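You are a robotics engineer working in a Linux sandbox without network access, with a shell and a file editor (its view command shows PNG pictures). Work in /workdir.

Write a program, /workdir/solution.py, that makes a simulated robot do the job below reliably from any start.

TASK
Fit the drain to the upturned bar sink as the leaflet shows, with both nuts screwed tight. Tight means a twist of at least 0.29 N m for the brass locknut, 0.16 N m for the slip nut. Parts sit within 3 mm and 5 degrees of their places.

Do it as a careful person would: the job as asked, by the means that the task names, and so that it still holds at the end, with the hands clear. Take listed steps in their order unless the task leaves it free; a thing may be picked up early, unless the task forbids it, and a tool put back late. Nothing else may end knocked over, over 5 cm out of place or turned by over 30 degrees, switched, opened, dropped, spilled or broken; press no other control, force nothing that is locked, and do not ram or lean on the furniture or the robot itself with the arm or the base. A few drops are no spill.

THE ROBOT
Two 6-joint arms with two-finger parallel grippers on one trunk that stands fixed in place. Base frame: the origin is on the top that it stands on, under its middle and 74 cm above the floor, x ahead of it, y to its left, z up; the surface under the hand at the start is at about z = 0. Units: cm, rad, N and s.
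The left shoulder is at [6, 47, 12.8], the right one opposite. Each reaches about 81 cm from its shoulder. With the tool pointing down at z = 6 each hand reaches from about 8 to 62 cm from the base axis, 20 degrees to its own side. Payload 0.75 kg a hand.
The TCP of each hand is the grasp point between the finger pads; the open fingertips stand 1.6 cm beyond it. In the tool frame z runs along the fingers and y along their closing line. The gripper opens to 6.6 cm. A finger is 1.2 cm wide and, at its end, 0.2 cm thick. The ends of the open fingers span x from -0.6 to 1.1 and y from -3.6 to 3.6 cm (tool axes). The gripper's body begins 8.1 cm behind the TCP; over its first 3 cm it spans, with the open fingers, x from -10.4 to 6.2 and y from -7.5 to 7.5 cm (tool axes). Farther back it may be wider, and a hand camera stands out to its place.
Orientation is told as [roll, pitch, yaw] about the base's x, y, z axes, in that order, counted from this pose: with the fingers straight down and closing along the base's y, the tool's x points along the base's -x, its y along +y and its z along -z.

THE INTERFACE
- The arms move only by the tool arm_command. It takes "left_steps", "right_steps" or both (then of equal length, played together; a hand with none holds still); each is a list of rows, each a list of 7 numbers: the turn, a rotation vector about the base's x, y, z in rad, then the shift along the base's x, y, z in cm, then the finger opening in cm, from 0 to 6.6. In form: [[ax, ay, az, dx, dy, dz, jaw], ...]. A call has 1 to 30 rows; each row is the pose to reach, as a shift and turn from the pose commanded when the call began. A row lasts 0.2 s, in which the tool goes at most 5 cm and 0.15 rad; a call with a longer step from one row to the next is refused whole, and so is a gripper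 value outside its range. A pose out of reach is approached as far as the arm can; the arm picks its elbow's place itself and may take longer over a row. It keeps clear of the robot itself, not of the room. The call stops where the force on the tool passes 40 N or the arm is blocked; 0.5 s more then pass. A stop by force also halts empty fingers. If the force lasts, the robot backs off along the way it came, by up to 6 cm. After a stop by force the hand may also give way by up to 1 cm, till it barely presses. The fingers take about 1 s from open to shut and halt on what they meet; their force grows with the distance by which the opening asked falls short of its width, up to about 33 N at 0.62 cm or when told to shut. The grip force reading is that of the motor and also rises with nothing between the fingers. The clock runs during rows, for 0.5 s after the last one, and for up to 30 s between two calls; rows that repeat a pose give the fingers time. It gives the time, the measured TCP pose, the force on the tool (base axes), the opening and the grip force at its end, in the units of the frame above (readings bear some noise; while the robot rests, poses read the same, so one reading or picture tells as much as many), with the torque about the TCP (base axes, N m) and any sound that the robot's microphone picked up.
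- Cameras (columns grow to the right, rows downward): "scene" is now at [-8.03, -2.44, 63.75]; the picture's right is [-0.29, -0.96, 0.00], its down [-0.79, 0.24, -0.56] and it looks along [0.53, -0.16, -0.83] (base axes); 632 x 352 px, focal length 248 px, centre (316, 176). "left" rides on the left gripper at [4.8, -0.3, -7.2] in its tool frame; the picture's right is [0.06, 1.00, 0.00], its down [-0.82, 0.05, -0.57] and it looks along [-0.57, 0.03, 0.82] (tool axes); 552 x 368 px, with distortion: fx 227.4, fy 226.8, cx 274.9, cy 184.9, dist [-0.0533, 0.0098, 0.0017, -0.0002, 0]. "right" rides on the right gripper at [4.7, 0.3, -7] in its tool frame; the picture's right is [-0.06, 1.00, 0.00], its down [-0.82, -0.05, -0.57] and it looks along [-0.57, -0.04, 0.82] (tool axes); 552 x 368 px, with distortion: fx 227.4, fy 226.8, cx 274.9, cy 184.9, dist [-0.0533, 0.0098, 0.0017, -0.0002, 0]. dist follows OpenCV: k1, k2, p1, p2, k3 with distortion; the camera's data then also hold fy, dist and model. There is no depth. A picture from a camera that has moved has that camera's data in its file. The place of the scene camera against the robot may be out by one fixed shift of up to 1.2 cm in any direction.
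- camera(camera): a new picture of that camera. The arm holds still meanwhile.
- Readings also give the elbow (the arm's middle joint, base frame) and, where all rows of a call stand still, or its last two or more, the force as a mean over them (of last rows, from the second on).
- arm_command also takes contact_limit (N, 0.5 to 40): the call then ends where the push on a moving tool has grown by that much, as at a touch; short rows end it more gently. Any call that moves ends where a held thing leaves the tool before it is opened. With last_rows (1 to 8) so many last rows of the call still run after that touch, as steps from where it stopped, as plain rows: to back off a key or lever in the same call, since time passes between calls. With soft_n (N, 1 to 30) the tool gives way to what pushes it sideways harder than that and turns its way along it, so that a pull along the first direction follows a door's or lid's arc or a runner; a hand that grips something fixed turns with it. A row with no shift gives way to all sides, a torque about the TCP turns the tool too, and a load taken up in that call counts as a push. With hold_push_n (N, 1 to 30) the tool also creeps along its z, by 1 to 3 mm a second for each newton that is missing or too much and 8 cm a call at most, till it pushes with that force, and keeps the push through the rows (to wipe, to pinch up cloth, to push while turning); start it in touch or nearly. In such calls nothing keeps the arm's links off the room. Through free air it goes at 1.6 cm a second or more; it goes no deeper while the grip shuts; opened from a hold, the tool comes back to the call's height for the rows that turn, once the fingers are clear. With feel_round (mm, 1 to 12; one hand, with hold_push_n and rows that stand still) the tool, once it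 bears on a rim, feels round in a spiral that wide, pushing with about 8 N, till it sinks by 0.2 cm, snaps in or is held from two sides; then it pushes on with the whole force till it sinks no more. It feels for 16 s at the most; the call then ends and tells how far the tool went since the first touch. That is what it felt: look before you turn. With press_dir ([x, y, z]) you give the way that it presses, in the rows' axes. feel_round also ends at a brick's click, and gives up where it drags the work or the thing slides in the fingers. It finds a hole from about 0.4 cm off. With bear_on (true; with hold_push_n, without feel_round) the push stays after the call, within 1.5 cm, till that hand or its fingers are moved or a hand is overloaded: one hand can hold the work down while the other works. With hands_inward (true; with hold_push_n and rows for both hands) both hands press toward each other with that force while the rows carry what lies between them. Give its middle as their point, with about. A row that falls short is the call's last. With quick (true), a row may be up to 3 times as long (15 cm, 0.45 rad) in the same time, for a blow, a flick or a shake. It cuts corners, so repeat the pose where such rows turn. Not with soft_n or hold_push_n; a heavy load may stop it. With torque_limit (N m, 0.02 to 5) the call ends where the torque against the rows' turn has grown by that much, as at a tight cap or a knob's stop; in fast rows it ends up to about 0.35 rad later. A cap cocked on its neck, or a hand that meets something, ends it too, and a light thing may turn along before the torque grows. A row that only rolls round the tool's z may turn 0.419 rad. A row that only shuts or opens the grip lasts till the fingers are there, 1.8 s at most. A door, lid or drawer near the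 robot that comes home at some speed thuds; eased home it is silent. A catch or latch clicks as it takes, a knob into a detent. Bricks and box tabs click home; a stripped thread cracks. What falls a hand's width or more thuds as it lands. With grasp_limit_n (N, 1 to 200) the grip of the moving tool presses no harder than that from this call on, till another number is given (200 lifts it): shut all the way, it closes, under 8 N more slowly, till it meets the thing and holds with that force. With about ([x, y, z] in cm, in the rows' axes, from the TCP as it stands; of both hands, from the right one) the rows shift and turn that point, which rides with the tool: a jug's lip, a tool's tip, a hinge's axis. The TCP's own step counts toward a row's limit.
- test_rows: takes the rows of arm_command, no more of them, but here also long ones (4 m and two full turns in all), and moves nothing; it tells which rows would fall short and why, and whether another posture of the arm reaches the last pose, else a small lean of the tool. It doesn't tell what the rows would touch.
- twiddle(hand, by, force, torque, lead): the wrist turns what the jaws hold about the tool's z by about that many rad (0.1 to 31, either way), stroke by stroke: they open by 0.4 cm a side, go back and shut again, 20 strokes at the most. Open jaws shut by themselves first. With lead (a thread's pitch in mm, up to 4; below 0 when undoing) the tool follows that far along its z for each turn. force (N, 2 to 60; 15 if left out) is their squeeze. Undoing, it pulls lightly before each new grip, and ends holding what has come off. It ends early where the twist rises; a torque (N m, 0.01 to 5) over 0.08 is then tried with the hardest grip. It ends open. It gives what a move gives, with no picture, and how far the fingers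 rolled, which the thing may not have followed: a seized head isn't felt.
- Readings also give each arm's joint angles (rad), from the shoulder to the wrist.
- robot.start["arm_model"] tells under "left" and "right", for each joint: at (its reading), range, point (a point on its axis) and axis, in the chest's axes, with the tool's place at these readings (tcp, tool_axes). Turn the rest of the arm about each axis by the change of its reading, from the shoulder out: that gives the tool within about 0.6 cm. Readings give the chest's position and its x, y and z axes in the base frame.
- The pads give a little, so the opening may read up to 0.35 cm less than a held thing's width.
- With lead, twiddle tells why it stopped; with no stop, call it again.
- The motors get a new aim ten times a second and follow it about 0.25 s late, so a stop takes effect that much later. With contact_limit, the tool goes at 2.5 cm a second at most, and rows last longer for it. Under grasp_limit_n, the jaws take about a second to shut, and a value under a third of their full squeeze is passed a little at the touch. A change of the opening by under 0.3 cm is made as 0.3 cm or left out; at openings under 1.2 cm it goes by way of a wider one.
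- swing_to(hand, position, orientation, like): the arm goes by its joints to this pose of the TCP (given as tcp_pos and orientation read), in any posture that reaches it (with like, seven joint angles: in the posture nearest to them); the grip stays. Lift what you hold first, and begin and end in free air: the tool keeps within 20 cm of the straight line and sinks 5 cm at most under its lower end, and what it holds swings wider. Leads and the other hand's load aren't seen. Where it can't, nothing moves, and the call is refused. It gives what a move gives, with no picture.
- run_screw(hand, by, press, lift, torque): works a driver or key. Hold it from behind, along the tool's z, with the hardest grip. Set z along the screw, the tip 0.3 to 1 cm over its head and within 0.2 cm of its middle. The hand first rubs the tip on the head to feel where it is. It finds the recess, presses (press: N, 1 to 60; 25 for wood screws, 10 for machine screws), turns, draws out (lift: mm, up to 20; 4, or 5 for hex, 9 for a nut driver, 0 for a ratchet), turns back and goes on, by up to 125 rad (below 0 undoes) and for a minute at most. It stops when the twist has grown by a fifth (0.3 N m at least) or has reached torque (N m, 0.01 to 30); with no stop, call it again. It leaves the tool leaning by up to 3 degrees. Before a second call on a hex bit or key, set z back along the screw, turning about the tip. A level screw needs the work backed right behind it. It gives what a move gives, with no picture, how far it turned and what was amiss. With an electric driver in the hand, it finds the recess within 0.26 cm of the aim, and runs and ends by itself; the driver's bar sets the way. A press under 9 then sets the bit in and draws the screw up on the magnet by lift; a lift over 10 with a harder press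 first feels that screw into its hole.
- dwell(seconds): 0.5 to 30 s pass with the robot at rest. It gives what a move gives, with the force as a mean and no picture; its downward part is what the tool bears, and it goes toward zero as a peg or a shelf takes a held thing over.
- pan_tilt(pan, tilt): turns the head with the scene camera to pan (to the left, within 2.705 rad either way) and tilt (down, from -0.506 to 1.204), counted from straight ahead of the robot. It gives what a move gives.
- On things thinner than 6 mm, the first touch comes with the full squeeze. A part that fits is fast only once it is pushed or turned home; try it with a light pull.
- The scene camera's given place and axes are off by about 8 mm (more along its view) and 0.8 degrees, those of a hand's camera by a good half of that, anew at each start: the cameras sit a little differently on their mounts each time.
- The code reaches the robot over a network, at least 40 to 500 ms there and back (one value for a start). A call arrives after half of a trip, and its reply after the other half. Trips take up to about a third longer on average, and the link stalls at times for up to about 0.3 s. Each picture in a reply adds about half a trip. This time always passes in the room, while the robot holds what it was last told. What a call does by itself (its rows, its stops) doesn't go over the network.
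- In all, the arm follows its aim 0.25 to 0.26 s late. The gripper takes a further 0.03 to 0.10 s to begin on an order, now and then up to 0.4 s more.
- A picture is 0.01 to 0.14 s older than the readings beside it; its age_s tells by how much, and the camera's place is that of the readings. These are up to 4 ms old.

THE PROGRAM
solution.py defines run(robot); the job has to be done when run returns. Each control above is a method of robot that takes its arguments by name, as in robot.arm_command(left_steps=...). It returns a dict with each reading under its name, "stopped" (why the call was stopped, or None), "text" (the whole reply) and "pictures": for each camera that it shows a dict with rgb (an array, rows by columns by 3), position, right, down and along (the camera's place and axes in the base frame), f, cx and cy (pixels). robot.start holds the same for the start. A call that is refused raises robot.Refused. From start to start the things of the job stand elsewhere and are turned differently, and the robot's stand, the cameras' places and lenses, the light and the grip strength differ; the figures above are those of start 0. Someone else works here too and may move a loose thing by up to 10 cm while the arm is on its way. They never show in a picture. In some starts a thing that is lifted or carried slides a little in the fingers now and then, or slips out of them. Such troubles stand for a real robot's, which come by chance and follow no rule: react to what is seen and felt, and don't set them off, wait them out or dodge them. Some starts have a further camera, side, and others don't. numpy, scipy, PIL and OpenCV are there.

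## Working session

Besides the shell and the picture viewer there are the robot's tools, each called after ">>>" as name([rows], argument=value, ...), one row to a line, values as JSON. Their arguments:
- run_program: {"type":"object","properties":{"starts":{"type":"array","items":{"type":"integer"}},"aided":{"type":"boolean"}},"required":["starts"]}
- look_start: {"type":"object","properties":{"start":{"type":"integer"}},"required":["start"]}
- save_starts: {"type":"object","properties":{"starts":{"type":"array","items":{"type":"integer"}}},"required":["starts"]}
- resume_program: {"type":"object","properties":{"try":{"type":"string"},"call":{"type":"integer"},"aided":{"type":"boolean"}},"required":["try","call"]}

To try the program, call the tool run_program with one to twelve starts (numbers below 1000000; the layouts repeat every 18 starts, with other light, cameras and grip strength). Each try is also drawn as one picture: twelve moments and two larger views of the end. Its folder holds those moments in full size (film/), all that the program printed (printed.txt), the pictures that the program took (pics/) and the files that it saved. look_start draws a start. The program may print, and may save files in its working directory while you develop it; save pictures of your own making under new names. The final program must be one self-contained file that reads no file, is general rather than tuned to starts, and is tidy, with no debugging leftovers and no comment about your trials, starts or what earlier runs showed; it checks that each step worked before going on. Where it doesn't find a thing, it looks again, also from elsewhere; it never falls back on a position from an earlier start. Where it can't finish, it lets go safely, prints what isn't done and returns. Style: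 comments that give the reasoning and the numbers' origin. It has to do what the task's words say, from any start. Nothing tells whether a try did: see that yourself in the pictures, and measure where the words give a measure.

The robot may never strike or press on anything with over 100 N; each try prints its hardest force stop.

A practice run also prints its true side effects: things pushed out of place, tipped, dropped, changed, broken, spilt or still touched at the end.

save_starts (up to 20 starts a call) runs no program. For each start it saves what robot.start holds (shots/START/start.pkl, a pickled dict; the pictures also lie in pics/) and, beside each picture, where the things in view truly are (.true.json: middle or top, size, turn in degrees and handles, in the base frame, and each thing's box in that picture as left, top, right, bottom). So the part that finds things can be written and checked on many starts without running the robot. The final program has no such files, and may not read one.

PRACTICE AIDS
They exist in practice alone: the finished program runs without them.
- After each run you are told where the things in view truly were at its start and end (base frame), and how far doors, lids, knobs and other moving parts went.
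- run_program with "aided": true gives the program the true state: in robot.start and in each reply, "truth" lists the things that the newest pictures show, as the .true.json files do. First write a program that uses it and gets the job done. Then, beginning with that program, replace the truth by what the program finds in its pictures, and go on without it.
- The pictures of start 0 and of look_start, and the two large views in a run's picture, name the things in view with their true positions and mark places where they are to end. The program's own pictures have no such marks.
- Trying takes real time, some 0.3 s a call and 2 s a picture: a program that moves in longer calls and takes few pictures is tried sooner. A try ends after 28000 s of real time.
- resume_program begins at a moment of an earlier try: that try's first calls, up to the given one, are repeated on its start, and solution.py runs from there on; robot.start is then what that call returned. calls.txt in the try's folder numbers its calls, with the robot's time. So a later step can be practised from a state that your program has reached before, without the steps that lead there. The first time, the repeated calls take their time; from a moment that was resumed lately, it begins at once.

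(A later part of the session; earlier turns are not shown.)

```bash
cd /workdir; cat src/c_world.py src/d_room.py
```

```text
# --------------------------------------------------------------------- world

# How much of an arm's error changes from picture to picture: the joints buzz by an encoder step.
JITTER = np.r_[[6e-4] * 6, [0] * 12, [7e-4] * 3, [0.015] * 3]


class Mark:
    """A shape at one place, for as long as nobody moves it.  It stands upright unless it has fallen."""

    def __init__(self, shape, place, doubt, turn=None):
        self.shape, self.doubt, self.there = shape, np.array(doubt, float), True
        self.first, self.place = np.array(place, float), np.array(place, float)
        self.fallen, self.turn = turn is not None, np.eye(3) if turn is None else turn

    @property
    def frame(self):
        return pose(self.turn, self.place)

    @property
    def top(self):
        return carry(self.frame, self.shape.hull)[:, 2].max()

    @property
    def drum(self):
        """The upright drum round it, as an obstacle."""
        middle = carry(self.frame, self.shape.middle)
        return block(middle, self.top, length((carry(self.frame, self.shape.hull) - middle)[:, :2]).max())


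class World:
    """All sightings, and the arms' errors and the marks' places that explain them best."""

    def __init__(self, arms):
        self.arms, self.views, self.marks = arms, [], []
        self.start = {arm: np.zeros(len(DOUBT)) for arm in arms}
        self.doubt = {arm: np.diag(DOUBT**2) for arm in arms}
        self.adjust()

    def seat_camera(self, views):
        arm = views[0].arm
        mount = slice(CAM_TURN.start, CAM_SHIFT.stop)
        self.start[arm][mount], self.doubt[arm][mount, mount] = measure_mount(views)
        arm.error[mount] = self.start[arm][mount]

    def add(self, shape, place, doubt, turn=None):
        """Note a shape's new place.  Its old mark still serves the older pictures."""
        self.remove(shape)
        self.marks.append(Mark(shape, place, doubt, turn))
        self.spread = block_diag(self.spread, np.diag(np.square(doubt)))
        return self.marks[-1]

    def remove(self, shape):
        for mark in self.marks:
            mark.there &= mark.shape is not shape

    @property
    def things(self):
        return {mark.shape: mark for mark in self.marks if mark.there}

    def motions(self, view):
        """How each of the arm's errors turns and shifts the camera, in base axes."""
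        arm, stand = view.arm, view.arm.stand()
        tool, places, axes = arm.chain(arm.true_angles(view.angles))
        tool, places, axes = stand @ tool, carry(stand, places), axes @ stand[:3, :3].T
        camera, own = tool @ arm.mount, tool[:3, :3].T
        turns, shifts = np.zeros((2, len(DOUBT), 3))
        turns[OFFSET], shifts[OFFSET] = axes, np.cross(places, axes)
        levers = arm.levers(view.angles)[:, None]
        turns[FLEX], shifts[FLEX] = levers * turns[OFFSET], levers * shifts[OFFSET]
        shifts[STAND] = np.eye(3)
        turns[TIP], shifts[TIP] = np.eye(3), np.cross(places[0], np.eye(3))
        turns[CAM_TURN], shifts[CAM_TURN] = own, np.cross(camera[:3, 3], own)
        shifts[CAM_SHIFT] = own
        return camera, turns, shifts

    def slopes(self, view, motions, mark, frame):
        """How a sighting's five numbers change with all the unknowns, and with one picture's jitter."""
        camera, turns, shifts = motions
        tilts = np.cross(Z, turns) @ camera[:3, :3] @ frame[:3, :3]
        own = np.c_[-(np.cross(turns, mark.place + mark.shape.middle) + shifts) @ camera[:3, :3],
                    -tilts[:, 1], tilts[:, 0]].T
        whole = np.zeros((5, len(self.arms) * len(DOUBT) + 3 * len(self.marks)))
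        first = self.arms.index(view.arm) * len(DOUBT)
        whole[:, first:first + len(DOUBT)] = own
        first = len(self.arms) * len(DOUBT) + 3 * self.marks.index(mark)
        whole[:3, first:first + 3] = camera[:3, :3].T
        return whole, own * JITTER

    def adjust(self, leniencies=(12, 12)):
        """Least squares; a sighting counts half once its squared error is that many variances."""
        for leniency in leniencies:
            firmness = np.linalg.inv(block_diag(*[self.doubt[arm] for arm in self.arms],
                                                *[np.diag(mark.doubt**2) for mark in self.marks]))
            pull = firmness @ np.concatenate([arm.error - self.start[arm] for arm in self.arms]
                                             + [mark.place - mark.first for mark in self.marks])
            for view in self.views:
                if not view.sightings:
                    continue
                motions = self.motions(view)
                misses, slopes, jitters, spreads = [], [], [], []
                for mark, sighting in view.sightings.items():
                    miss = difference(sighting.frame, inverse(motions[0]) @ mark.frame, mark.shape)
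                    slope, jitter = self.slopes(view, motions, mark, sighting.frame)
                    spread = sighting.spread + jitter @ jitter.T
                    sighting.strain = miss @ np.linalg.solve(spread, miss)
                    misses.append(miss), slopes.append(slope), jitters.append(jitter)
                    spreads.append(sighting.spread + spread * sighting.strain / leniency)
                slopes, jitters = np.vstack(slopes), np.vstack(jitters)
                weighted = np.linalg.solve(block_diag(*spreads) + jitters @ jitters.T, slopes)
                firmness += slopes.T @ weighted
                pull += weighted.T @ np.concatenate(misses)
            self.spread = np.linalg.inv(firmness)
            steps = np.split(-self.spread @ pull, np.cumsum([len(DOUBT)] * len(self.arms)))
            for arm, step in zip(self.arms, steps):
                arm.error += step
            for mark, step in zip(self.marks, steps[-1].reshape(-1, 3)):
                mark.place += step

    def screen(self, view):
        """Tell a view which things may hide others from it."""
        to_camera = inverse(view.camera)
        view.blockers = [(shape, to_camera @ mark.frame) for shape, mark in self.things.items()]
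        view.blockers += [(BOWL, frame) for shape, frame in view.blockers if shape is STRAINER]

    def sight(self, view, mark):
        """Find a mark in a picture, round about where it should show.  Gives a Sighting, or None."""
        motions = self.motions(view)
        guess = inverse(motions[0]) @ mark.frame
        middle = carry(guess, mark.shape.middle)
        if length(middle) > 65 or middle[2] < 0.5 * length(middle):
            return None
        slope, jitter = self.slopes(view, motions, mark, guess)
        # The arm's model leaves about a millimetre unexplained.
        spread = slope @ self.spread @ slope.T + jitter @ jitter.T + np.diag([0.08**2] * 3 + [0.005**2] * 2)
        reach = min(2.5 * np.sqrt(np.linalg.eigvalsh(spread[:3, :3])[-1]), 2.5)
        sighting = view.find(mark.shape, guess, reach, 0.02 + np.sqrt(spread[3, 3] + spread[4, 4]))
        if sighting is None:
            return None
        miss = difference(sighting.frame, guess, mark.shape)
        return sighting if miss @ np.linalg.solve(spread + sighting.spread, miss) < 40 else None

    def sight_all(self, view):
        """Only what stands upright serves to calibrate, since only its tilt is known."""
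        view.sightings = {mark: sighting for mark in self.things.values()
                          if not mark.fallen and (sighting := self.sight(view, mark))}

    def local_place(self, view, mark):
        """A mark's place for work from this picture's pose: what the picture itself shows counts most."""
        if mark not in view.sightings:
            return mark.place.copy()
        sighting, turn = view.sightings[mark], view.camera[:3, :3]
        seen = carry(view.camera @ sighting.frame, mark.shape.middle) - mark.shape.middle
        doubt = np.diag([0.12, 0.12, 0.08])**2
        return mark.place + doubt @ np.linalg.solve(doubt + turn @ sighting.spread[:3, :3] @ turn.T, seen - mark.place)


# ---------------------------------------------------------------------- room

def block(place, top, rounding, half=(0, 0), yaw=0.0):
    """An upright obstacle: a box with round corners, or with no straight sides a drum."""
    return np.r_[place[:2], top, rounding, half, yaw]


def distance(points, blocks):
    """From each point to the nearest block; below 0 inside one."""
    x, y, top, rounding, long, wide, yaw = np.transpose(blocks)
    dx, dy = points[:, :1] - x, points[:, 1:2] - y
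    along = np.abs(dx * np.cos(yaw) + dy * np.sin(yaw)) - long
    across = np.abs(dy * np.cos(yaw) - dx * np.sin(yaw)) - wide

    def beyond(first, second):
        return np.hypot(np.maximum(first, 0), np.maximum(second, 0)) + np.minimum(np.maximum(first, second), 0)
    return beyond(beyond(along, across) - rounding, points[:, 2:] - top).min(1)


def sink_blocks(place, yaw):
    """The rim, the cleats that hold it, and the bowl."""
    return [block(place, 0.6, 0.3, (13.1, 14.5), yaw), block(place, 2.1, 0, (5, 17.3), yaw),
            block(place, 11.5, 2, (8.3, 10), yaw)]


def rack_blocks(place, yaw):
    """The bar on which a ring lies, and its two feet."""
    foot = spin(Z * yaw) @ X * 4.5
    return [block(place, 1.6, 0, (6.7, 1.7), yaw)] + [block(place + side * foot, 1.6, 0, (0.8, 3), yaw) for side in (-1, 1)]


# The arms' feet and turrets, and the foot and pole of the head.
OWN_BLOCKS = [block((6, side * 47), top, radius) for side in (-1, 1) for top, radius in ((1.6, 10.5), (17, 7.2))] \
    + [block((0, 0), 3, 4.8), block((-1, 0), 70, 3)]
# The gripper's body with its camera, as a box with its empty corners cut off.
BODY = np.array([(x, side * y, z) for z in (-8.1, -11.1) for side in (-1, 1)
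                 for x, y in ((-10.4, 0), (-10.4, 3.5), (-7, 5.5), (-4, 7.5), (0, 7.5), (4, 7.5), (6.2, 3.5), (6.2, 0))]
                + [(x, y, -6.6) for x in (3, 6.8) for y in (-2.3, 2.3)] + [(x, 0, -8.1) for x in (-7, -3.5, 0)])
TIP_DEPTH = 1.61
TIP_CORNERS = np.array([(-0.6, 0, TIP_DEPTH), (1, 0, TIP_DEPTH)])


def hand_points(opening):
    """Points on the hand's outside, in tool axes.  The fingers thicken from their tips up."""
    return np.array([(x, side * min(opening / 2 + y, 7.5), TIP_DEPTH - up) for up in (0, 1, 2.5, 4.5, 7) for side in (-1, 1)
                     for x in (-0.6 - 0.28 * up, 1.1 + 0.15 * up) for y in (0, 0.3 + 0.43 * up)] + list(BODY))


def elbow_room(arm, tool, hand, blocks):
    """How near the hand and the forearm (4 cm round their middle line) come to any block."""
    joints = arm.chain(arm.unchain(tool))[1]
    spine = np.vstack([carry(tool, [-13 * Z, -17 * Z]), np.linspace(joints[4], joints[2], 7)])
    return min(distance(carry(tool, hand), blocks).min(), distance(spine, blocks).min() - 4)


def raised(arm, tool, height):
    """The pose lifted to a height; drawn in or out, and the fingers let hang, as far as the arm needs for that."""
    lifted = moved(tool, Z * max(height - tool[2, 3], 0))
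    wrist = (carry(lifted, -LINKS[5]) - arm.shoulder) * [1, 1, 0]
    way, plumb = wrist / length(wrist) * np.sign(30 - length(wrist)), np.cross(Z, tool[:3, 2])
    choices = (pose(spin(plumb * share) @ lifted[:3, :3], lifted[:3, 3] + way * step)
               for step in range(22) for share in (0, 0.5, 1))
    return next((each for each in choices if arm.ease(each) > 0.28), lifted)


def leeway(arm, route, hand, blocks):
    """The share, up to 1, that a route keeps of 0.15 rad from the joints' ends and 2.5 cm from all things."""
    tools = [arm.tool_at(angles) for first, last in zip(route, route[1:]) for angles in arm.line(first, last)[::2]]
    return min(min(1, arm.ease(tool) / 0.15, elbow_room(arm, tool, hand, blocks) / 2.5) for tool in tools)


# -------------------------------------------------------------------- grasps

# Over the top of a part: where a held part waits, and where the fingertips wait for a look.
HOVER, STAND_OFF = 2.0, 3.5
# The middle of the pads' width, in tool x.
PINCH_X = 0.25
YAWS = np.arange(-np.pi, np.pi, np.pi / 18)


class Task:
    """How a part is held, and where it goes.

    pinch is the point between the pads in the part's axes, and sunk how far the
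    fingertips pass it, though never below floor; the pads meet it at width, with
    force.  Then come heights of the part's underside over the strainer's top: at
    entry it starts to slide onto base, at loose the fingers let go, and at rest it
    stays.  A nut has a thread too: (pitch, its height when home, the twist asked).
    """

    def __init__(self, shape, pinch, sunk, floor, width, force, base, entry, loose, rest, thread=None):
        self.shape, self.pinch, self.sunk, self.floor = shape, np.array(pinch, float), sunk, floor
        self.width, self.force, self.base, self.thread = width, force, base, thread
        self.entry, self.loose, self.rest = entry, loose, rest
        self.by_wall = self.pinch[1] > 0
        self.opening = min(width + 1.4, OPEN)

    def held(self, lean, side, rest):
        """The part's pose in tool axes, for a hand that leans so."""
        turn = heading(0, lean)
        tool = pose(turn, self.pinch * [1, side, 1] - turn @ [PINCH_X, 0, TIP_DEPTH - self.sunk])
        lowest = carry(tool, TIP_CORNERS)[:, 2].min()
        # A hand that would come too low goes back along its fingers.
        short = max(max(self.floor, 0.03 - rest) - lowest, 0)
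        return inverse(moved(tool, -turn[:, 2] * short / np.cos(lean)))


# In the leaflet's order.  The rings are wider than the jaws open, so they are taken by their wall,
# and let go where the inner finger still clears the strainer's neck.
TASKS = (Task(GASKET, (0, 5, 0.2), 0.55, -1, 1.2, 12, STRAINER, 0, -3.4, -8.8),
         Task(RING, (0, 5, 0.1), 0.55, -1, 1.2, 12, STRAINER, 0, -3.4, -8.4),
         Task(CUP, (0, 0, 4.7), 0.6, 4.05, 5.7, 20, STRAINER, 0, -8.0, -8.2),
         Task(LOCKNUT, (0, 0, 0.55), 0.6, 0, 5.95, 20, STRAINER, 0, -2.1, -2.28, (0.175, -3.0, 0.29)),
         Task(WASHER, (0, 0, 0.82), 0.35, 0.2, 4.1, 8, STRAINER, 0, -0.45, -0.7),
         Task(TAILPIECE, (0, 0, 4), 1.2, 0, 3.8, 15, WASHER, 0.95, 0.3, 0.27),
         Task(SLIP_NUT, (0, 0, 0.9), 0.6, 0.1, 5.4, 15, TAILPIECE, 8.25, 0.1, -0.06, (0.215, -0.75, 0.16)))


def tool_for(held, place, yaw):
    """The tool's pose that has a held part upright at a place."""
    return pose(spin(Z * yaw), place) @ inverse(held)


def reach_cost(ease):
    """Near its ends an arm steers badly."""
    return np.inf if ease < 0.17 else 10 * max(0.55 - ease, 0)**2


def best_yaw(arm, held, places):
    """The cost and the yaw with which an arm best brings a held part to all these places."""
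    outward = np.arctan2(*(places[0] - arm.shoulder)[1::-1])
    return min((reach_cost(min(arm.ease(tool_for(held, place, outward + yaw)) for place in places)) + 0.1 * yaw**2,
                outward + yaw) for yaw in YAWS[::2])


def backed(tool, height):
    """The pose drawn back along the fingers till their tips are at a height."""
    return moved(tool, tool[:3, 2] * (height - carry(tool, TIP_DEPTH * Z)[2]) / tool[2, 2])


def grasp_on(frame, held, yaw):
    return frame @ tool_for(held, 0 * Z, yaw)


def plan_grasps(arms, task, mark, strainer, blocks):
    """Ways to take a part that also let it be put on, the best first: (cost, arm, held, yaw, opening).

    The sink lies at the edge of both arms' reach, so the hand mostly has to lean
    there; since the part must stay upright, it is picked with that same lean.
    """
    place, hand, plans = mark.place, hand_points(task.opening), []
    ends = [strainer + Z * (task.entry + HOVER), strainer + Z * task.loose]
    # Beyond the sink stands the leaflet, leaning back: the hand reaches past a part there as little as it can.
    limit = max(place[0] + 3, strainer[0] + 12)
    # Likewise sideways past the arms' feet, where a wall may be.
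    side_limit = max(abs(place[1]) + 3, 56)
    for arm in (arm for arm in arms if length((place - arm.shoulder)[:2]) < 75):
        # Over the sink, the forearm would pass too near what is already fitted.
        crossing = 3.0 * ((place[1] - strainer[1]) * arm.shoulder[1] < 0)
        # A pipe that lies on its side is taken nearly across, and then set up by a hand that is nearly level.
        for lean in np.arange(-0.5, 0.81 + 0.3 * tilt(mark.frame), 0.1):
            for side in (-1, 1) if task.by_wall else (1,):
                held = task.held(lean, side, place[2])
                base = crossing + best_yaw(arm, held, ends)[0]
                for yaw in YAWS if base < np.inf else ():
                    tool = grasp_on(mark.frame, held, yaw)
                    points = carry(tool, hand)
                    cost = base + 3 * (np.pi - tilt(tool))**2 + reach_cost(arm.ease(tool))
                    if cost < np.inf and points[:, 2].min() > -0.1:
                        cost += 0.08 * max((points[:, 0] - 0.3 * points[:, 2]).max() - limit, 0)**2
                        cost += 0.03 * max(np.abs(points[:, 1]).max() - side_limit, 0)**2
                        plans.append((cost + 0.03 * arm.unchain(tool)[5]**2, arm, held, yaw))
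    ranked = []
    for cost, arm, held, yaw in sorted(plans, key=lambda plan: plan[0]):
        if len(ranked) > 5 and cost > sorted(plan[0] for plan in ranked)[3]:
            break
        grasp = grasp_on(mark.frame, held, yaw)
        look = backed(grasp, mark.top + STAND_OFF)
        high = raised(arm, look, strainer[2] + 8)
        tools = [grasp, look, between(look, high, 0.3), between(look, high, 0.6), high]
        room = np.array([elbow_room(arm, tool, hand, blocks) for tool in tools])
        # In a tight corner the jaws open less.
        opening = task.opening if room[0] > 0.7 else task.width + 0.8
        room[0] = elbow_room(arm, grasp, hand_points(opening), blocks)
        # The hand is steered to a millimetre at the part, but only to a centimetre on its way.
        if room[0] > 0.15 and room[1:].min() > 1 and min(arm.ease(tool) for tool in tools) > 0.15:
            cost += 4 * (np.maximum(1 - room / [3, 4, 4, 4, 4], 0)**2).sum() + 8 * max(0.7 - room[0], 0) + task.opening - opening
            ranked.append((cost, arm, held, yaw, opening))
    return sorted(ranked, key=lambda plan: plan[0])
```

```bash
cd /workdir; cat src/e_cell.py; cat src/g_run.py
```

```text
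# ------------------------------------------------------------------ workplace

# Poses (x, y, z, azimuth, lean) for the left hand, mirrored for the right: high above
# everything, and turned so that between them they show all of that arm's side.
SURVEY = ((27, 42, 32, 0, 0.1), (27, 44, 28, 1.2, 0.1), (38, 36, 31, 0, 0.3), (42, 16, 32, -0.8, 0.3),
          (28, 12, 33, -1.2, 0.45), (30, 24, 30, -1.2, 0.1), (17, 21, 29, -2.6, 0.1), (27, 38, 30, -2.6, -0.15),
          (26, 44, 27, -2.2, -0.15), (26, 38, 31, -1.0, -0.15))
PARK = (31, 43, 34, 0, 0.1)


def station(arm, x, y, z, azimuth, lean):
    sign = np.sign(arm.shoulder[1])
    return pose(heading(sign * azimuth, lean), (x, sign * y, z))


def bearing(arm, point):
    return np.arctan2(*(point - arm.shoulder)[1::-1])


def aimed_at(point, azimuth, lean, away):
    """The tool's pose that shows a point so many cm from the camera, clear of the fingers."""
    turn = heading(azimuth, lean)
    return pose(turn, point - turn @ [4.75 - away * np.sin(0.3), 0, away * np.cos(0.3) - 7.15])


def spots(shape):
    """Where a shape may stand: the sink between the arms, a part anywhere within their reach."""
    if shape is STRAINER:
        return lattice(np.arange(12, 48, 0.3), np.arange(-24, 24, 0.3), 0)
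    return lattice(np.arange(-8, 70, 0.5), np.arange(-68, 68, 0.5), 0)


class Workplace:
    """The arms and what is known of the table: finding things, and getting about among them."""

    def __init__(self, robot):
        self.robot = robot
        self.arms = [Arm(robot, side) for side in ("left", "right")]
        self.world = World(self.arms)
        self.fixtures = []
        self.load = None

    @property
    def strainer(self):
        return self.world.things[STRAINER].place

    def snap(self, arm):
        view = View(arm, self.robot.camera(camera=arm.side)["pictures"][arm.side])
        self.world.views.append(view)
        return view

    def look(self, arm, learn=True):
        """Take a picture, find in it what should be there, and learn from that."""
        for old in self.world.views:
            old.forget()
        view = self.snap(arm)
        view.prepare()
        self.world.screen(view)
        if self.load:
            view.blockers.append((self.load.shape, inverse(arm.mount) @ self.load.held))
        if learn:
            self.world.sight_all(view)
            self.world.adjust()
        return view

    def survey(self):
        """Look over the table with both hands; find everything, and calibrate the arms on it."""
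        for arm in self.arms:
            arm.go(station(arm, *PARK))
            arm.find_aim()
        for arm in self.arms:
            views = []
            for each in SURVEY:
                # A move that falls short costs only a view: each picture bears the pose that it was taken from.
                arm.go(station(arm, *each))
                views.append(self.snap(arm))
            arm.go(station(arm, *PARK))
            self.world.seat_camera(views)
        self.make_out(self.world.views)

    def make_out(self, views):
        for view in views:
            view.prepare()
        self.gather(views)
        self.world.adjust((1e4, 1e3, 100, 30, 12, 12))
        for _ in range(2):
            for view in views:
                self.world.screen(view)
                self.world.sight_all(view)
            self.world.adjust((30, 12, 12))
        for shape, mark in self.world.things.items():
            if not any(mark in view.sightings for view in views):
                self.world.remove(shape)
        things = self.world.things
        if STRAINER not in things:
            raise Trouble("the sink's strainer is not to be seen")
        self.add_fixture(views, things[STRAINER], sink_blocks, 0, np.arange(12, 21))
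        for shape in (GASKET, RING):
            if shape in things:
                self.add_fixture(views, things[shape], rack_blocks, 1.3, (2.2, 3, 3.7, 6.3))

    def vacant(self, shape, place):
        """Whether no known thing stands where a shape is thought to be."""
        return all(length((place - mark.place)[:2]) > 0.75 * (shape.radius + other.radius)
                   for other, mark in self.world.things.items())

    def gather(self, views):
        """Mark each shape where the pictures agree best; before calibration they differ by up to 5 cm.

        The clearest case goes first, so that one white part is not taken for the other.
        """
        cases = []
        for shape in (STRAINER,) + PARTS:
            found = sorted(((view, sighting, (view.camera @ sighting.frame)[:3, 3]) for view in views
                            for sighting in view.search(shape, spots(shape), pose(place=Z * shape.rest))
                            if sighting.merit > 0.07),
                           key=lambda each: each[1].merit)
            for _, _, place in found:
                group = {view: (sighting, at) for view, sighting, at in found if length((at - place)[:2]) < 5}
                # An outline of the wrong size fits only at the wrong height.
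                evidence = sum(sighting.merit**2 / (1 + ((at[2] - shape.rest) / 3)**4) for sighting, at in group.values())
                # The strainer has no colour to go by, and scores about a third as high.
                cases.append((evidence * (1 if shape.colour else 3), shape, group))
        for evidence, shape, group in sorted(cases, key=lambda case: -case[0]):
            place = np.r_[np.median([at[:2] for _, at in group.values()], 0), shape.rest]
            if evidence > 0.08 and shape not in self.world.things and self.vacant(shape, place):
                note("gather", shape.name, evidence, place)
                mark = self.world.add(shape, place, (10, 10, 0.5 if shape is STRAINER else 0.02))
                for view, (sighting, _) in group.items():
                    view.sightings[mark] = sighting

    def add_fixture(self, views, mark, blocks_at, height, radii):
        """Note the fixture under a mark, turned so that its blocks cover just what is not bare table."""
        points = np.r_[mark.place[:2], height] + np.vstack([revolve((radius, 0), YAWS) for radius in radii])
        covered = np.zeros(len(points))
        for view in views:
            own = carry(inverse(view.camera), points)
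            covered += view.in_sight(own) * (0.5 - sample(view.colours["table"], view.project(own)))
        yaw = max(np.arange(0, np.pi, np.pi / 36),
                  key=lambda yaw: covered @ np.clip(0.5 - distance(points, blocks_at(mark.place, yaw)), 0, 1))
        self.fixtures.append((blocks_at, mark, yaw))

    def viewpoint(self, arm, point, turn, lean, away):
        """A pose that shows a point, leaning this much and so far away, or as little more as reach and room need."""
        hand, blocks = hand_points(OPEN), self.blocks()
        tools = (aimed_at(point, bearing(arm, point) + turn, each, away + more)
                 for each in np.arange(lean, 1.2, 0.05) for more in (0, 1.5, 3))
        return next((tool for tool in tools if arm.ease(tool) > 0.3 and elbow_room(arm, tool, hand, blocks) > 2), None)

    def study_strainer(self, arm):
        """Close pictures of the strainer from several sides: they calibrate the arm just where it must be exact."""
        mark, seen = self.world.things[STRAINER], 0
        for turn, lean, away in ((0.6, 0.5, 15), (0, 0.15, 17), (-0.6, 0.5, 15), (0, 0.85, 15)):
            tool = self.viewpoint(arm, self.strainer, turn, lean, away)
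            if tool is not None:
                self.travel(arm, tool)
                seen += mark in self.look(arm).sightings
        note("study", arm.side, seen)
        if not seen:
            raise Trouble(f"the {arm.side} hand cannot make out the strainer")

    def hunt(self, shape, near):
        """Find a part that is not where it was: first from the poses that best show that place, then from all."""
        self.world.remove(shape)

        def remoteness(arm, tool):
            own = carry(inverse(tool @ arm.mount), near)
            return length(own / length(own) - [0, -0.25, 0.97]) + 0.02 * length(own)
        stations = [(arm, station(arm, *each)) for arm in self.arms for each in SURVEY]
        for arm, tool in sorted(stations, key=lambda each: remoteness(*each)):
            arm.jaw = OPEN
            self.travel(arm, tool)
            if self.spot(self.look(arm), shape):
                return
        raise Trouble(f"the {shape.name} is nowhere to be seen")

    def spot(self, view, shape):
        """Mark a part if this picture shows it anywhere on the table, upright or fallen over."""
        found = []
        for sighting in (each for stance in shape.stances() for each in view.search(shape, spots(shape), stance)):
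            frame = view.camera @ sighting.frame
            fallen = tilt(frame) > 0.06 + 2 * np.sqrt(np.trace(sighting.spread[3:, 3:]))
            if not fallen:
                frame = pose(place=carry(frame, shape.middle) - shape.middle)
            # From afar its depth is good to 1.8 cm: it is moved along the line of sight till it lies on table or rack.
            lowest, sight = carry(frame, shape.hull)[:, 2].min(), frame[:3, 3] - view.camera[:3, 3]
            rise = min(-lowest, shape.rest * (not fallen) - lowest, key=abs)
            if abs(rise) < 1.8 and self.vacant(shape, frame[:3, 3]):
                found.append((sighting.merit * (0.7 if fallen else 1), sighting, fallen, moved(frame, sight * rise / sight[2])))
        merit, sighting, fallen, frame = max(found, key=lambda each: each[0], default=(0, None, False, None))
        note("spot", shape.name, [(round(float(each[0]), 2), bool(each[2]), each[3][:3, 3], each[3][:3, 2]) for each in sorted(found, key=lambda each: -each[0])[:4]])
        debug_view(view, [(shape, sighting.frame)] if sighting else [])
        if merit < 0.2:
            return False
        mark = self.world.add(shape, frame[:3, 3], (2, 2, 0.02), frame[:3, :3] if fallen else None)
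        if not fallen:
            view.sightings[mark] = sighting
            self.world.adjust()
        return True

    def blocks(self, but=None):
        return OWN_BLOCKS + [each for blocks_at, mark, yaw in self.fixtures for each in blocks_at(mark.place, yaw)] \
            + [mark.drum for shape, mark in self.world.things.items() if shape is not but]

    @property
    def summit(self):
        """The height of the highest thing on the table."""
        return max([STRAINER.rest] + [each[2] for each in self.blocks()[len(OWN_BLOCKS):]])

    def travel(self, arm, goal):
        """Up over everything, across, and down; the other arm makes way first."""
        for other in self.arms:
            if other is not arm:
                self.park(other)
        self.fly(arm, goal)

    def park(self, arm):
        if length(arm.tool[:3, 3] - station(arm, *PARK)[:3, 3]) > 3:
            self.fly(arm, station(arm, *PARK))

    def fly(self, arm, goal):
        # The fingertips, and whatever hangs below them, pass 3 cm over the summit.
        height = self.summit + 5 + (0.8 * self.load.shape.top if self.load else 0)
        if not arm.sure and arm.go(raised(arm, arm.tool_at(arm.aimed), height + 2)):
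            arm.find_aim()
        first, last = raised(arm, arm.tool_at(arm.aimed), height), raised(arm, goal, height)
        hand, blocks = hand_points(arm.jaw), self.blocks()
        if self.load:
            hand = np.vstack([hand, carry(self.load.held, self.load.shape.hull[::2])])
        routes = [[first, last]]
        if leeway(arm, routes[0], hand, blocks) < 1:
            routes += [[first, raised(arm, station(arm, *each), height), last] for each in (PARK,) + SURVEY[2:7]]
        route = max(routes, key=lambda route: leeway(arm, route, hand, blocks) - 0.05 * len(route))
        if not arm.sure and arm.go(*route):
            arm.find_aim()
            route = []
        if not (arm.sure and arm.go(*route, goal)):
            raise Mishap(f"the {self.load.shape.name} slipped out of the fingers" if self.load and not self.load.pinched
                         else f"the {arm.side} arm was stopped on its way")


def run(robot):
    job = Job(robot)
    steps = [("find the parts", job.prepare)]
    for task in TASKS:
        steps.append((f"put on the {task.shape.name}", partial(persist, job.fit, task)))
        if task.thread:
            steps.append((f"screw the {task.shape.name} tight", partial(persist, job.screw, task)))
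    for count, (name, step) in enumerate(steps):
        try:
            step()
        except Exception as trouble:
            # Whatever went wrong, the hands are still to be taken clear.
            print(f"Could not {name}: {trouble}.\nNot done: {', '.join(name for name, _ in steps[count:])}.")
            break
    else:
        print("The drain is fitted: each part was seen in its place, and both nuts are tight.")
    job.finish()
```

```bash
cd /workdir; cat src/f_job.py
```

```text
# ----------------------------------------------------------------------- job

GOES = 7


class Load:
    """A part in a hand: its pose in the tool's axes, and the pose that it was taken from."""

    def __init__(self, arm, task, held, origin):
        self.arm, self.task, self.shape, self.held, self.origin = arm, task, task.shape, held, origin
        self.gripped_turn = held[:3, :3]

    @property
    def frame(self):
        return self.arm.tool @ self.held

    @property
    def pinched(self):
        """Whether the jaws stand at the part's width; the pads give by up to 0.35 cm, and nuts have corners."""
        return -0.6 < self.arm.reading("opening") - self.task.width < 0.4


class Wrench:
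    """A hand astride a nut, which it turns about the nut's upright axis; a growing roll screws it down."""

    def __init__(self, arm, place):
        self.arm, self.place, self.roll, self.lean = arm, place.copy(), 0.0, 0.0
        self.sweep, self.brisk = 1.5, 0.4
        # A hand that cannot stand upright here leans, and then the whole arm has to swing round the nut.
        while self.lean < 0.6 and min(arm.ease(self.tool(roll, self.lean)) for roll in (-self.sweep, self.sweep)) < 0.24:
            self.lean, self.sweep, self.brisk = self.lean + 0.05, 1.0, 0.13

    def tool(self, roll, lean, lift=0.0):
        turn = heading(bearing(self.arm, self.place) - roll, lean)
        return pose(turn, self.place + Z * (0.35 + lift) - turn[:, 2] * TIP_DEPTH)

    def way_in(self, clear):
        """Poses that bring the open fingers from a clear height to the nut: leaning, which reaches farther."""
        above = self.tool(0, max(self.lean, 0.5), 1.6)
        return [backed(above, clear), above, self.tool(0, max(self.lean, 0.15), 1.4), self.tool(0, self.lean)]

    def leave(self, clear):
        for tool in self.way_in(clear)[-2::-1]:
            self.arm.nudge(tool, stride=1.0)

    def turn(self, roll, step):
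        rolls = np.linspace(self.roll, roll, int(np.ceil(abs(roll - self.roll) / step)) + 1)
        through = self.arm.play([self.arm.centred(self.tool(each, self.lean)) for each in rolls])
        self.roll = roll if through else spin_of(self.tool(0, self.lean)[:3, :3] @ self.arm.tool[:3, :3].T)[2]
        note("turn", self.roll, "lag", self.arm.aimed[5] - self.arm.angles[5], self.arm.reading("wrist_torque"), self.arm.reading("contact_force"), self.arm.tool[:3, 3] - self.tool(self.roll, self.lean)[:3, 3], self.arm.reading("opening"))

    def tighten(self, twist):
        """Turn in short steps for the rest of a stroke.  Tells whether the nut came to bear the twist."""
        # The wrist's own friction is up to 0.1 N m of the reading, and single readings chatter.
        least, borne, step = twist + 0.15, 0, 0.15
        while self.roll < self.sweep + 0.3 * (borne > 0):
            self.turn(self.roll + step, 0.05)
            torque = self.arm.reading("wrist_torque")[2]
            borne = borne + 1 if torque > least else 0
            if borne == 4:
                return True
            # Shorter steps once the nut bites, and next to none when it bears half as much again.
            step = 0.15 if torque < 0.22 else 0.05 if torque < 1.5 * least else 0.004
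        return False


def persist(step, *arguments):
    """Do a step; after a mishap, have another go from how things then stand."""
    for attempt in range(GOES):
        try:
            return step(*arguments)
        except Mishap as mishap:
            note("MISHAP", mishap)
            if attempt == GOES - 1:
                raise Trouble(f"{mishap}, and {GOES} goes have not helped") from None
            print(f"Going at it again: {mishap}.")


class Job(Workplace):
    def __init__(self, robot):
        super().__init__(robot)
        self.last_seen, self.picks, self.puts = {}, Counter(), Counter()

    def prepare(self):
        self.survey()
        for arm in self.arms[::-1]:
            persist(self.study_strainer, arm)
        # Nothing is put on before all the parts are known to be there.
        for shape in PARTS:
            if shape not in self.world.things:
                persist(self.hunt, shape, self.strainer * [1, 1, 0])

    def fit(self, task):
        """Bring one part to its place."""
        if self.load and not self.load.pinched:
            self.lose()
        if not self.load:
            self.pick(task)
        arm = self.load.arm
        self.put()
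        if not persist(self.confirm, arm, task, task.rest):
            self.world.remove(task.shape)
            raise Mishap(f"the {task.shape.name} is not on the strainer")

    def lose(self):
        self.last_seen[self.load.shape] = self.load.frame[:3, 3] * [1, 1, 0]
        self.load = None

    def sight_part(self, view, mark):
        """A part's pose by a close picture, or None if it is not there as marked."""
        if not mark.fallen:
            return pose(place=self.world.local_place(view, mark)) if mark in view.sightings else None
        # From afar, the two ends of a fallen part are easily taken for one another.
        ends = [mark.frame] + [nudged(mark.frame, mark.shape, [0, 0, 0, np.pi, 0])] * (mark.shape is TAILPIECE)
        found = [view.find_tipped(mark.shape, inverse(view.camera) @ end, 1.5) for end in ends]
        note("ends", [each and (each.quality, (view.camera @ each.frame)[:3, 2]) for each in found])
        best = max(filter(None, found), key=lambda sighting: sighting.quality, default=None)
        if best and best is not found[0]:
            frame = view.camera @ best.frame
            self.world.add(mark.shape, frame[:3, 3], mark.doubt, frame[:3, :3])
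            raise Mishap(f"the {mark.shape.name} lies the other way round")
        return view.camera @ best.frame if best else None

    def pick(self, task):
        shape = task.shape
        if shape not in self.world.things:
            self.hunt(shape, self.last_seen[shape])
        mark = self.world.things[shape]
        plans = plan_grasps(self.arms, task, mark, self.strainer, self.blocks(but=shape))
        if not plans:
            raise Trouble(f"no hand can take the {shape.name} where it lies")
        # A grasp that has failed twice gives way to the next best.
        _, arm, held, yaw, arm.jaw = plans[self.picks[shape] // 2 % len(plans)]
        self.picks[shape] += 1
        note("plan", shape.name, mark.place, arm.side, _, np.arctan2(*inverse(held)[::2, 2] * [1, -1]), yaw, arm.jaw, mark.fallen)
        opening, clear = arm.jaw, mark.top + STAND_OFF
        self.travel(arm, backed(grasp_on(mark.frame, held, yaw), clear))
        view = self.look(arm)
        self.last_seen[shape] = mark.place.copy()
        frame = self.sight_part(view, mark)
        debug_view(view, [(shape, inverse(view.camera) @ (mark.frame if frame is None else frame))]) if frame is None or mark.fallen else None
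        if frame is None:
            self.world.remove(shape)
            self.spot(view, shape)
            raise Mishap(f"the {shape.name} is not where it was")
        grasp = grasp_on(frame, held, yaw)
        for tool, sideways, upward in ((backed(grasp, mark.top + 0.7), 0.07, 0.3), (grasp, 0.1, 0.1)):
            arm.nudge(tool)
            miss = arm.settle(tool, sideways, upward)
            if length(miss[:2]) > 0.3 or abs(miss[2]) > upward + 0.25:
                note("miss", miss)
                arm.go(backed(grasp, clear), stride=1.5)
                arm.sure = False
                raise Mishap(f"the fingers did not get down to the {shape.name}")
        arm.set_jaw(0, task.force)
        note("grip", shape.name, miss, arm.tool[:3, 3] - grasp[:3, 3], arm.reading("opening"), arm.reading("grasp_force"))
        self.world.remove(shape)
        load = Load(arm, task, held, frame)
        if not load.pinched:
            arm.set_jaw(opening)
            arm.go(backed(grasp, clear), stride=1.5)
            raise Mishap(f"the fingers missed the {shape.name}")
        self.load = load
        # Straight up if the arm can, since that is the way that brushes against nothing.
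        lifted = moved(grasp, Z * (backed(grasp, clear) - grasp)[2, 3])
        arm.go(lifted if arm.ease(lifted) > 0.17 else backed(grasp, clear), stride=1.5)
        self.check_load(self.look(arm))

    def check_load(self, view):
        """Measure how the part sits in the fingers now.  Gives how far it has slid, in cm."""
        load, mount = self.load, self.load.arm.mount
        if not load.pinched:
            debug_view(view, [])
            raise Mishap(f"the {load.shape.name} slipped out of the fingers")
        sighting = view.find_held(load.shape, load.held, load.gripped_turn)
        debug_view(view, [(load.shape, sighting.frame if sighting else inverse(mount) @ load.held)])
        # Where the strainer hides the part, the jaws alone vouch for it.
        if sighting is None:
            note("held not seen")
            return 0.0
        before, load.held = load.held, mount @ sighting.frame
        note("held", difference(before, load.held, load.shape), sighting.quality)
        return stray(before, load.held, load.shape)

    def put(self):
        load = self.load
        arm, task = load.arm, load.task
        base = self.world.things[task.base]
        cost, yaw = best_yaw(arm, load.held, [self.strainer + Z * (task.entry + HOVER), self.strainer + Z * task.loose])
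        if cost == np.inf:
            self.set_down()
            raise Mishap(f"the {task.shape.name} has turned too far in the fingers")
        # If the part has not gone on where the pictures say, try a little way round about.
        self.puts[task.shape] += 1
        offset = 0.12 * (self.puts[task.shape] > 2) * spin(Z * 2.1 * self.puts[task.shape]) @ X

        def over(height):
            return tool_for(load.held, np.r_[base.place[:2], self.strainer[2] + height] + offset, yaw)
        # First to one side, where the camera sees past the part to what it goes on.
        hover, aside = over(task.entry + HOVER), 0 if task.by_wall else task.shape.radius + 2.5
        self.travel(arm, max((moved(hover, hover[:3, 1] * side * aside) for side in (-1, 1)), key=arm.ease))
        self.check_load(self.look(arm))
        note("axis", base.place, base.place, base in self.world.views[-1].sightings)
        if arm.ease(over(task.entry + HOVER)) < 0.12:
            raise Mishap(f"the {task.shape.name} has slid in the fingers")
        arm.nudge(over(task.entry + HOVER), stride=1.0)
        for _ in range(3):
            arm.nudge(over(task.entry + 0.6))
            arm.settle(over(task.entry + 0.6), upward=0.2)
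            note("over", arm.tool[:3, 3] - over(task.entry + 0.6)[:3, 3])
            if self.check_load(self.look(arm, learn=False)) < 0.15:
                break
        if not self.lower(over):
            arm.nudge(over(task.entry + HOVER))
            raise Mishap(f"the {task.shape.name} would not slide on")
        arm.set_jaw(task.width + 0.6 if task.by_wall else task.opening)
        self.load = None
        self.last_seen[task.shape] = base.place * [1, 1, 0]
        self.world.add(task.shape, self.strainer + Z * task.rest, (0.15, 0.15, 0.3))
        # Out along the fingers till they are over everything; straight up where one of them is inside a ring.
        tool, clear = arm.tool, self.summit + 2
        arm.nudge(moved(tool, Z * (backed(tool, clear) - tool)[2, 3]) if task.by_wall else backed(tool, clear))

    def lower(self, over):
        """Slide the held part down its axis in short steps.  Tells whether a picture shows it all the way on."""
        load = self.load
        arm, task = load.arm, load.task
        top, loose = task.entry + 0.6, task.loose
        if task.shape is WASHER:
            # It is no wider than the strainer's mouth, so the fingertips have to stop short of that.
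            loose = max(loose, 0.1 - carry(inverse(load.held), TIP_CORNERS)[:, 2].min())
        for height in np.linspace(top, loose, int(np.ceil((top - loose) / 0.8)) + 1)[1:]:
            # Where it catches, it is rocked a little to each side.
            for rock in (0 * X, X, Y, -X, -Y):
                if not arm.sure:
                    return False
                arm.nudge(moved(over(height), 0.15 * rock))
                miss = arm.settle(moved(over(height), 0.15 * rock), sideways=0.12, upward=0.25, goes=3)
                note("down", height, miss, arm.reading("contact_force"))
                if not load.pinched:
                    raise Mishap(f"the {task.shape.name} slipped out of the fingers")
                if miss[2] < 0.29:
                    break
            else:
                return False
        for _ in range(3):
            self.check_load(self.look(arm, learn=False))
            miss = load.frame[:3, 3] - (over(loose) @ load.held)[:3, 3]
            note("let go?", loose, miss, tilt(load.frame))
            # A part that has been pushed up in the fingers is caught; more pushing would squeeze it out.
            if miss[2] > 0.33 or not arm.sure:
                break
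            if length(miss[:2]) < (0.15 if loose > -0.2 and task.shape is WASHER else 0.3) and tilt(load.frame) < 0.07:
                return True
            arm.nudge(over(loose))
            arm.settle(over(loose), sideways=0.07, upward=0.25, goes=3)
        return False

    def set_down(self):
        """Put the held part back as it lay."""
        load, arm = self.load, self.load.arm
        tools = [moved(grasp_on(load.origin, load.held, yaw), 0.1 * Z) for yaw in YAWS]
        hand, blocks = hand_points(load.task.opening), self.blocks()
        tool = max(tools, key=lambda tool: min(arm.ease(tool) / 0.3, elbow_room(arm, tool, hand, blocks),
                                               carry(tool, hand)[:, 2].min() + 1))
        self.travel(arm, moved(tool, Z * STAND_OFF))
        arm.nudge(tool)
        arm.settle(tool, goes=3)
        arm.set_jaw(load.task.opening)
        self.lose()
        arm.go(backed(tool, load.origin[2, 3] + load.shape.top + STAND_OFF), stride=1.5)

    def confirm(self, arm, task, height):
        """Tells whether a part shows on the sink; Trouble if it does, but from no side at its height and level."""
        shape, mark, seen = task.shape, self.world.things[task.shape], False
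        for turn, lean in ((0, 0.3), (0.5, 0.3), (-0.5, 0.3), (0, 0.7)):
            point = mark.place + Z * (shape.top if shape.top > 3 else 0)
            tool = self.viewpoint(arm, point, turn, lean, 22 if shape.radius > 5 else 15)
            if tool is None:
                continue
            arm.jaw = OPEN
            self.travel(arm, tool)
            view = self.look(arm)
            sighting = view.sightings.get(mark) or view.find_tipped(shape, inverse(view.camera) @ mark.frame, 0.9)
            debug_view(view, [(shape, sighting.frame if sighting else inverse(view.camera) @ mark.frame)])
            if sighting is None:
                note("seat: not seen")
                continue
            frame, seen = view.camera @ sighting.frame, True
            miss = frame[:3, 3] - self.strainer - Z * height
            note("seat", shape.name, miss, tilt(frame), sighting.quality, mark in view.sightings)
            # The task's 3 mm and 5 degrees; sideways the strainer itself keeps a part that is down within 1.5 mm.
            # The rings are seen from farther off, and the cup and the locknut will show that they lie flat.
            if length(miss[:2]) < 0.35 and abs(miss[2]) < (0.45 if task.by_wall else 0.27) and tilt(frame) < 0.07:
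                return True
        if seen:
            raise Trouble(f"the {shape.name} does not sit in its place")
        return False

    def screw(self, task):
        """Run a nut down its thread stroke by stroke, then tighten it."""
        shape, mark = task.shape, self.world.things[task.shape]
        pitch, home, twist = task.thread
        # The nearer arm; of two that are about as near, the one that is already there.
        arm = min(self.arms, key=lambda each: length(each.shoulder - mark.place) + 0.02 * length(each.tool[:3, 3] - mark.place))
        wrench, clear = Wrench(arm, mark.place), self.summit + 2.5
        note("screw", arm.side, wrench.lean, arm.ease(wrench.tool(wrench.sweep, wrench.lean)))
        arm.jaw = OPEN
        self.travel(arm, wrench.way_in(clear)[0])
        wrench.place = self.world.local_place(self.look(arm), mark)
        for tool in wrench.way_in(clear)[1:]:
            arm.nudge(tool)
            miss = arm.settle(tool, goes=3)
            note("in", miss)
        if length(miss) > 0.4 or not arm.sure:
            wrench.leave(clear)
            raise Mishap(f"the fingers did not get astride the {shape.name}")
        heights, tight = [], False
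        # It ends when the nut is tight, or when four strokes have not brought it down by one stroke's worth.
        while not tight and arm.sure and (len(heights) < 5 or heights[-5] - heights[-1] > pitch * wrench.sweep / np.pi):
            wrench.turn(-wrench.sweep, wrench.brisk)
            view = self.look(arm, learn=False)
            sighting = view.find(shape, inverse(view.camera) @ pose(place=wrench.place), 0.3)
            if sighting:
                wrench.place[2] = (view.camera @ sighting.frame)[2, 3]
                note("nut", (view.camera @ sighting.frame)[:3, 3] - self.strainer, tilt(view.camera @ sighting.frame), sighting.quality)
            heights.append(max(wrench.place[2] - self.strainer[2], home - 0.2))
            # Briskly and with a light grip while the seat is surely some way off: the picture is good to 0.04 cm.
            free = min((heights[-1] - home - 0.06) / pitch * 2 * np.pi, 2 * wrench.sweep)
            if free > 0.5:
                arm.set_jaw(0, 12)
                wrench.turn(free - wrench.sweep, wrench.brisk)
            if wrench.roll < wrench.sweep - 0.2:
                arm.set_jaw(0)
                tight = wrench.tighten(twist)
            wrench.place[2] -= pitch * (wrench.roll + wrench.sweep) / (2 * np.pi)
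            arm.set_jaw(OPEN)
        wrench.turn(0, wrench.brisk)
        wrench.leave(clear)
        self.world.add(shape, wrench.place, (0.3, 0.3, 0.3))
        if not tight:
            raise Mishap(f"the {shape.name} turns without coming tight")
        if not persist(self.confirm, arm, task, home):
            raise Trouble(f"the {shape.name} is not to be seen on its thread")

    def finish(self):
        """Let go of anything still held, and take both hands clear."""
        try:
            if self.load and self.load.pinched:
                self.set_down()
            self.load = None
            for arm in self.arms:
                if arm.jaw == 0:
                    arm.set_jaw(OPEN)
                self.park(arm)
        except (Trouble, self.robot.Refused) as trouble:
            print(f"The hands may not be clear: {trouble}.")
```

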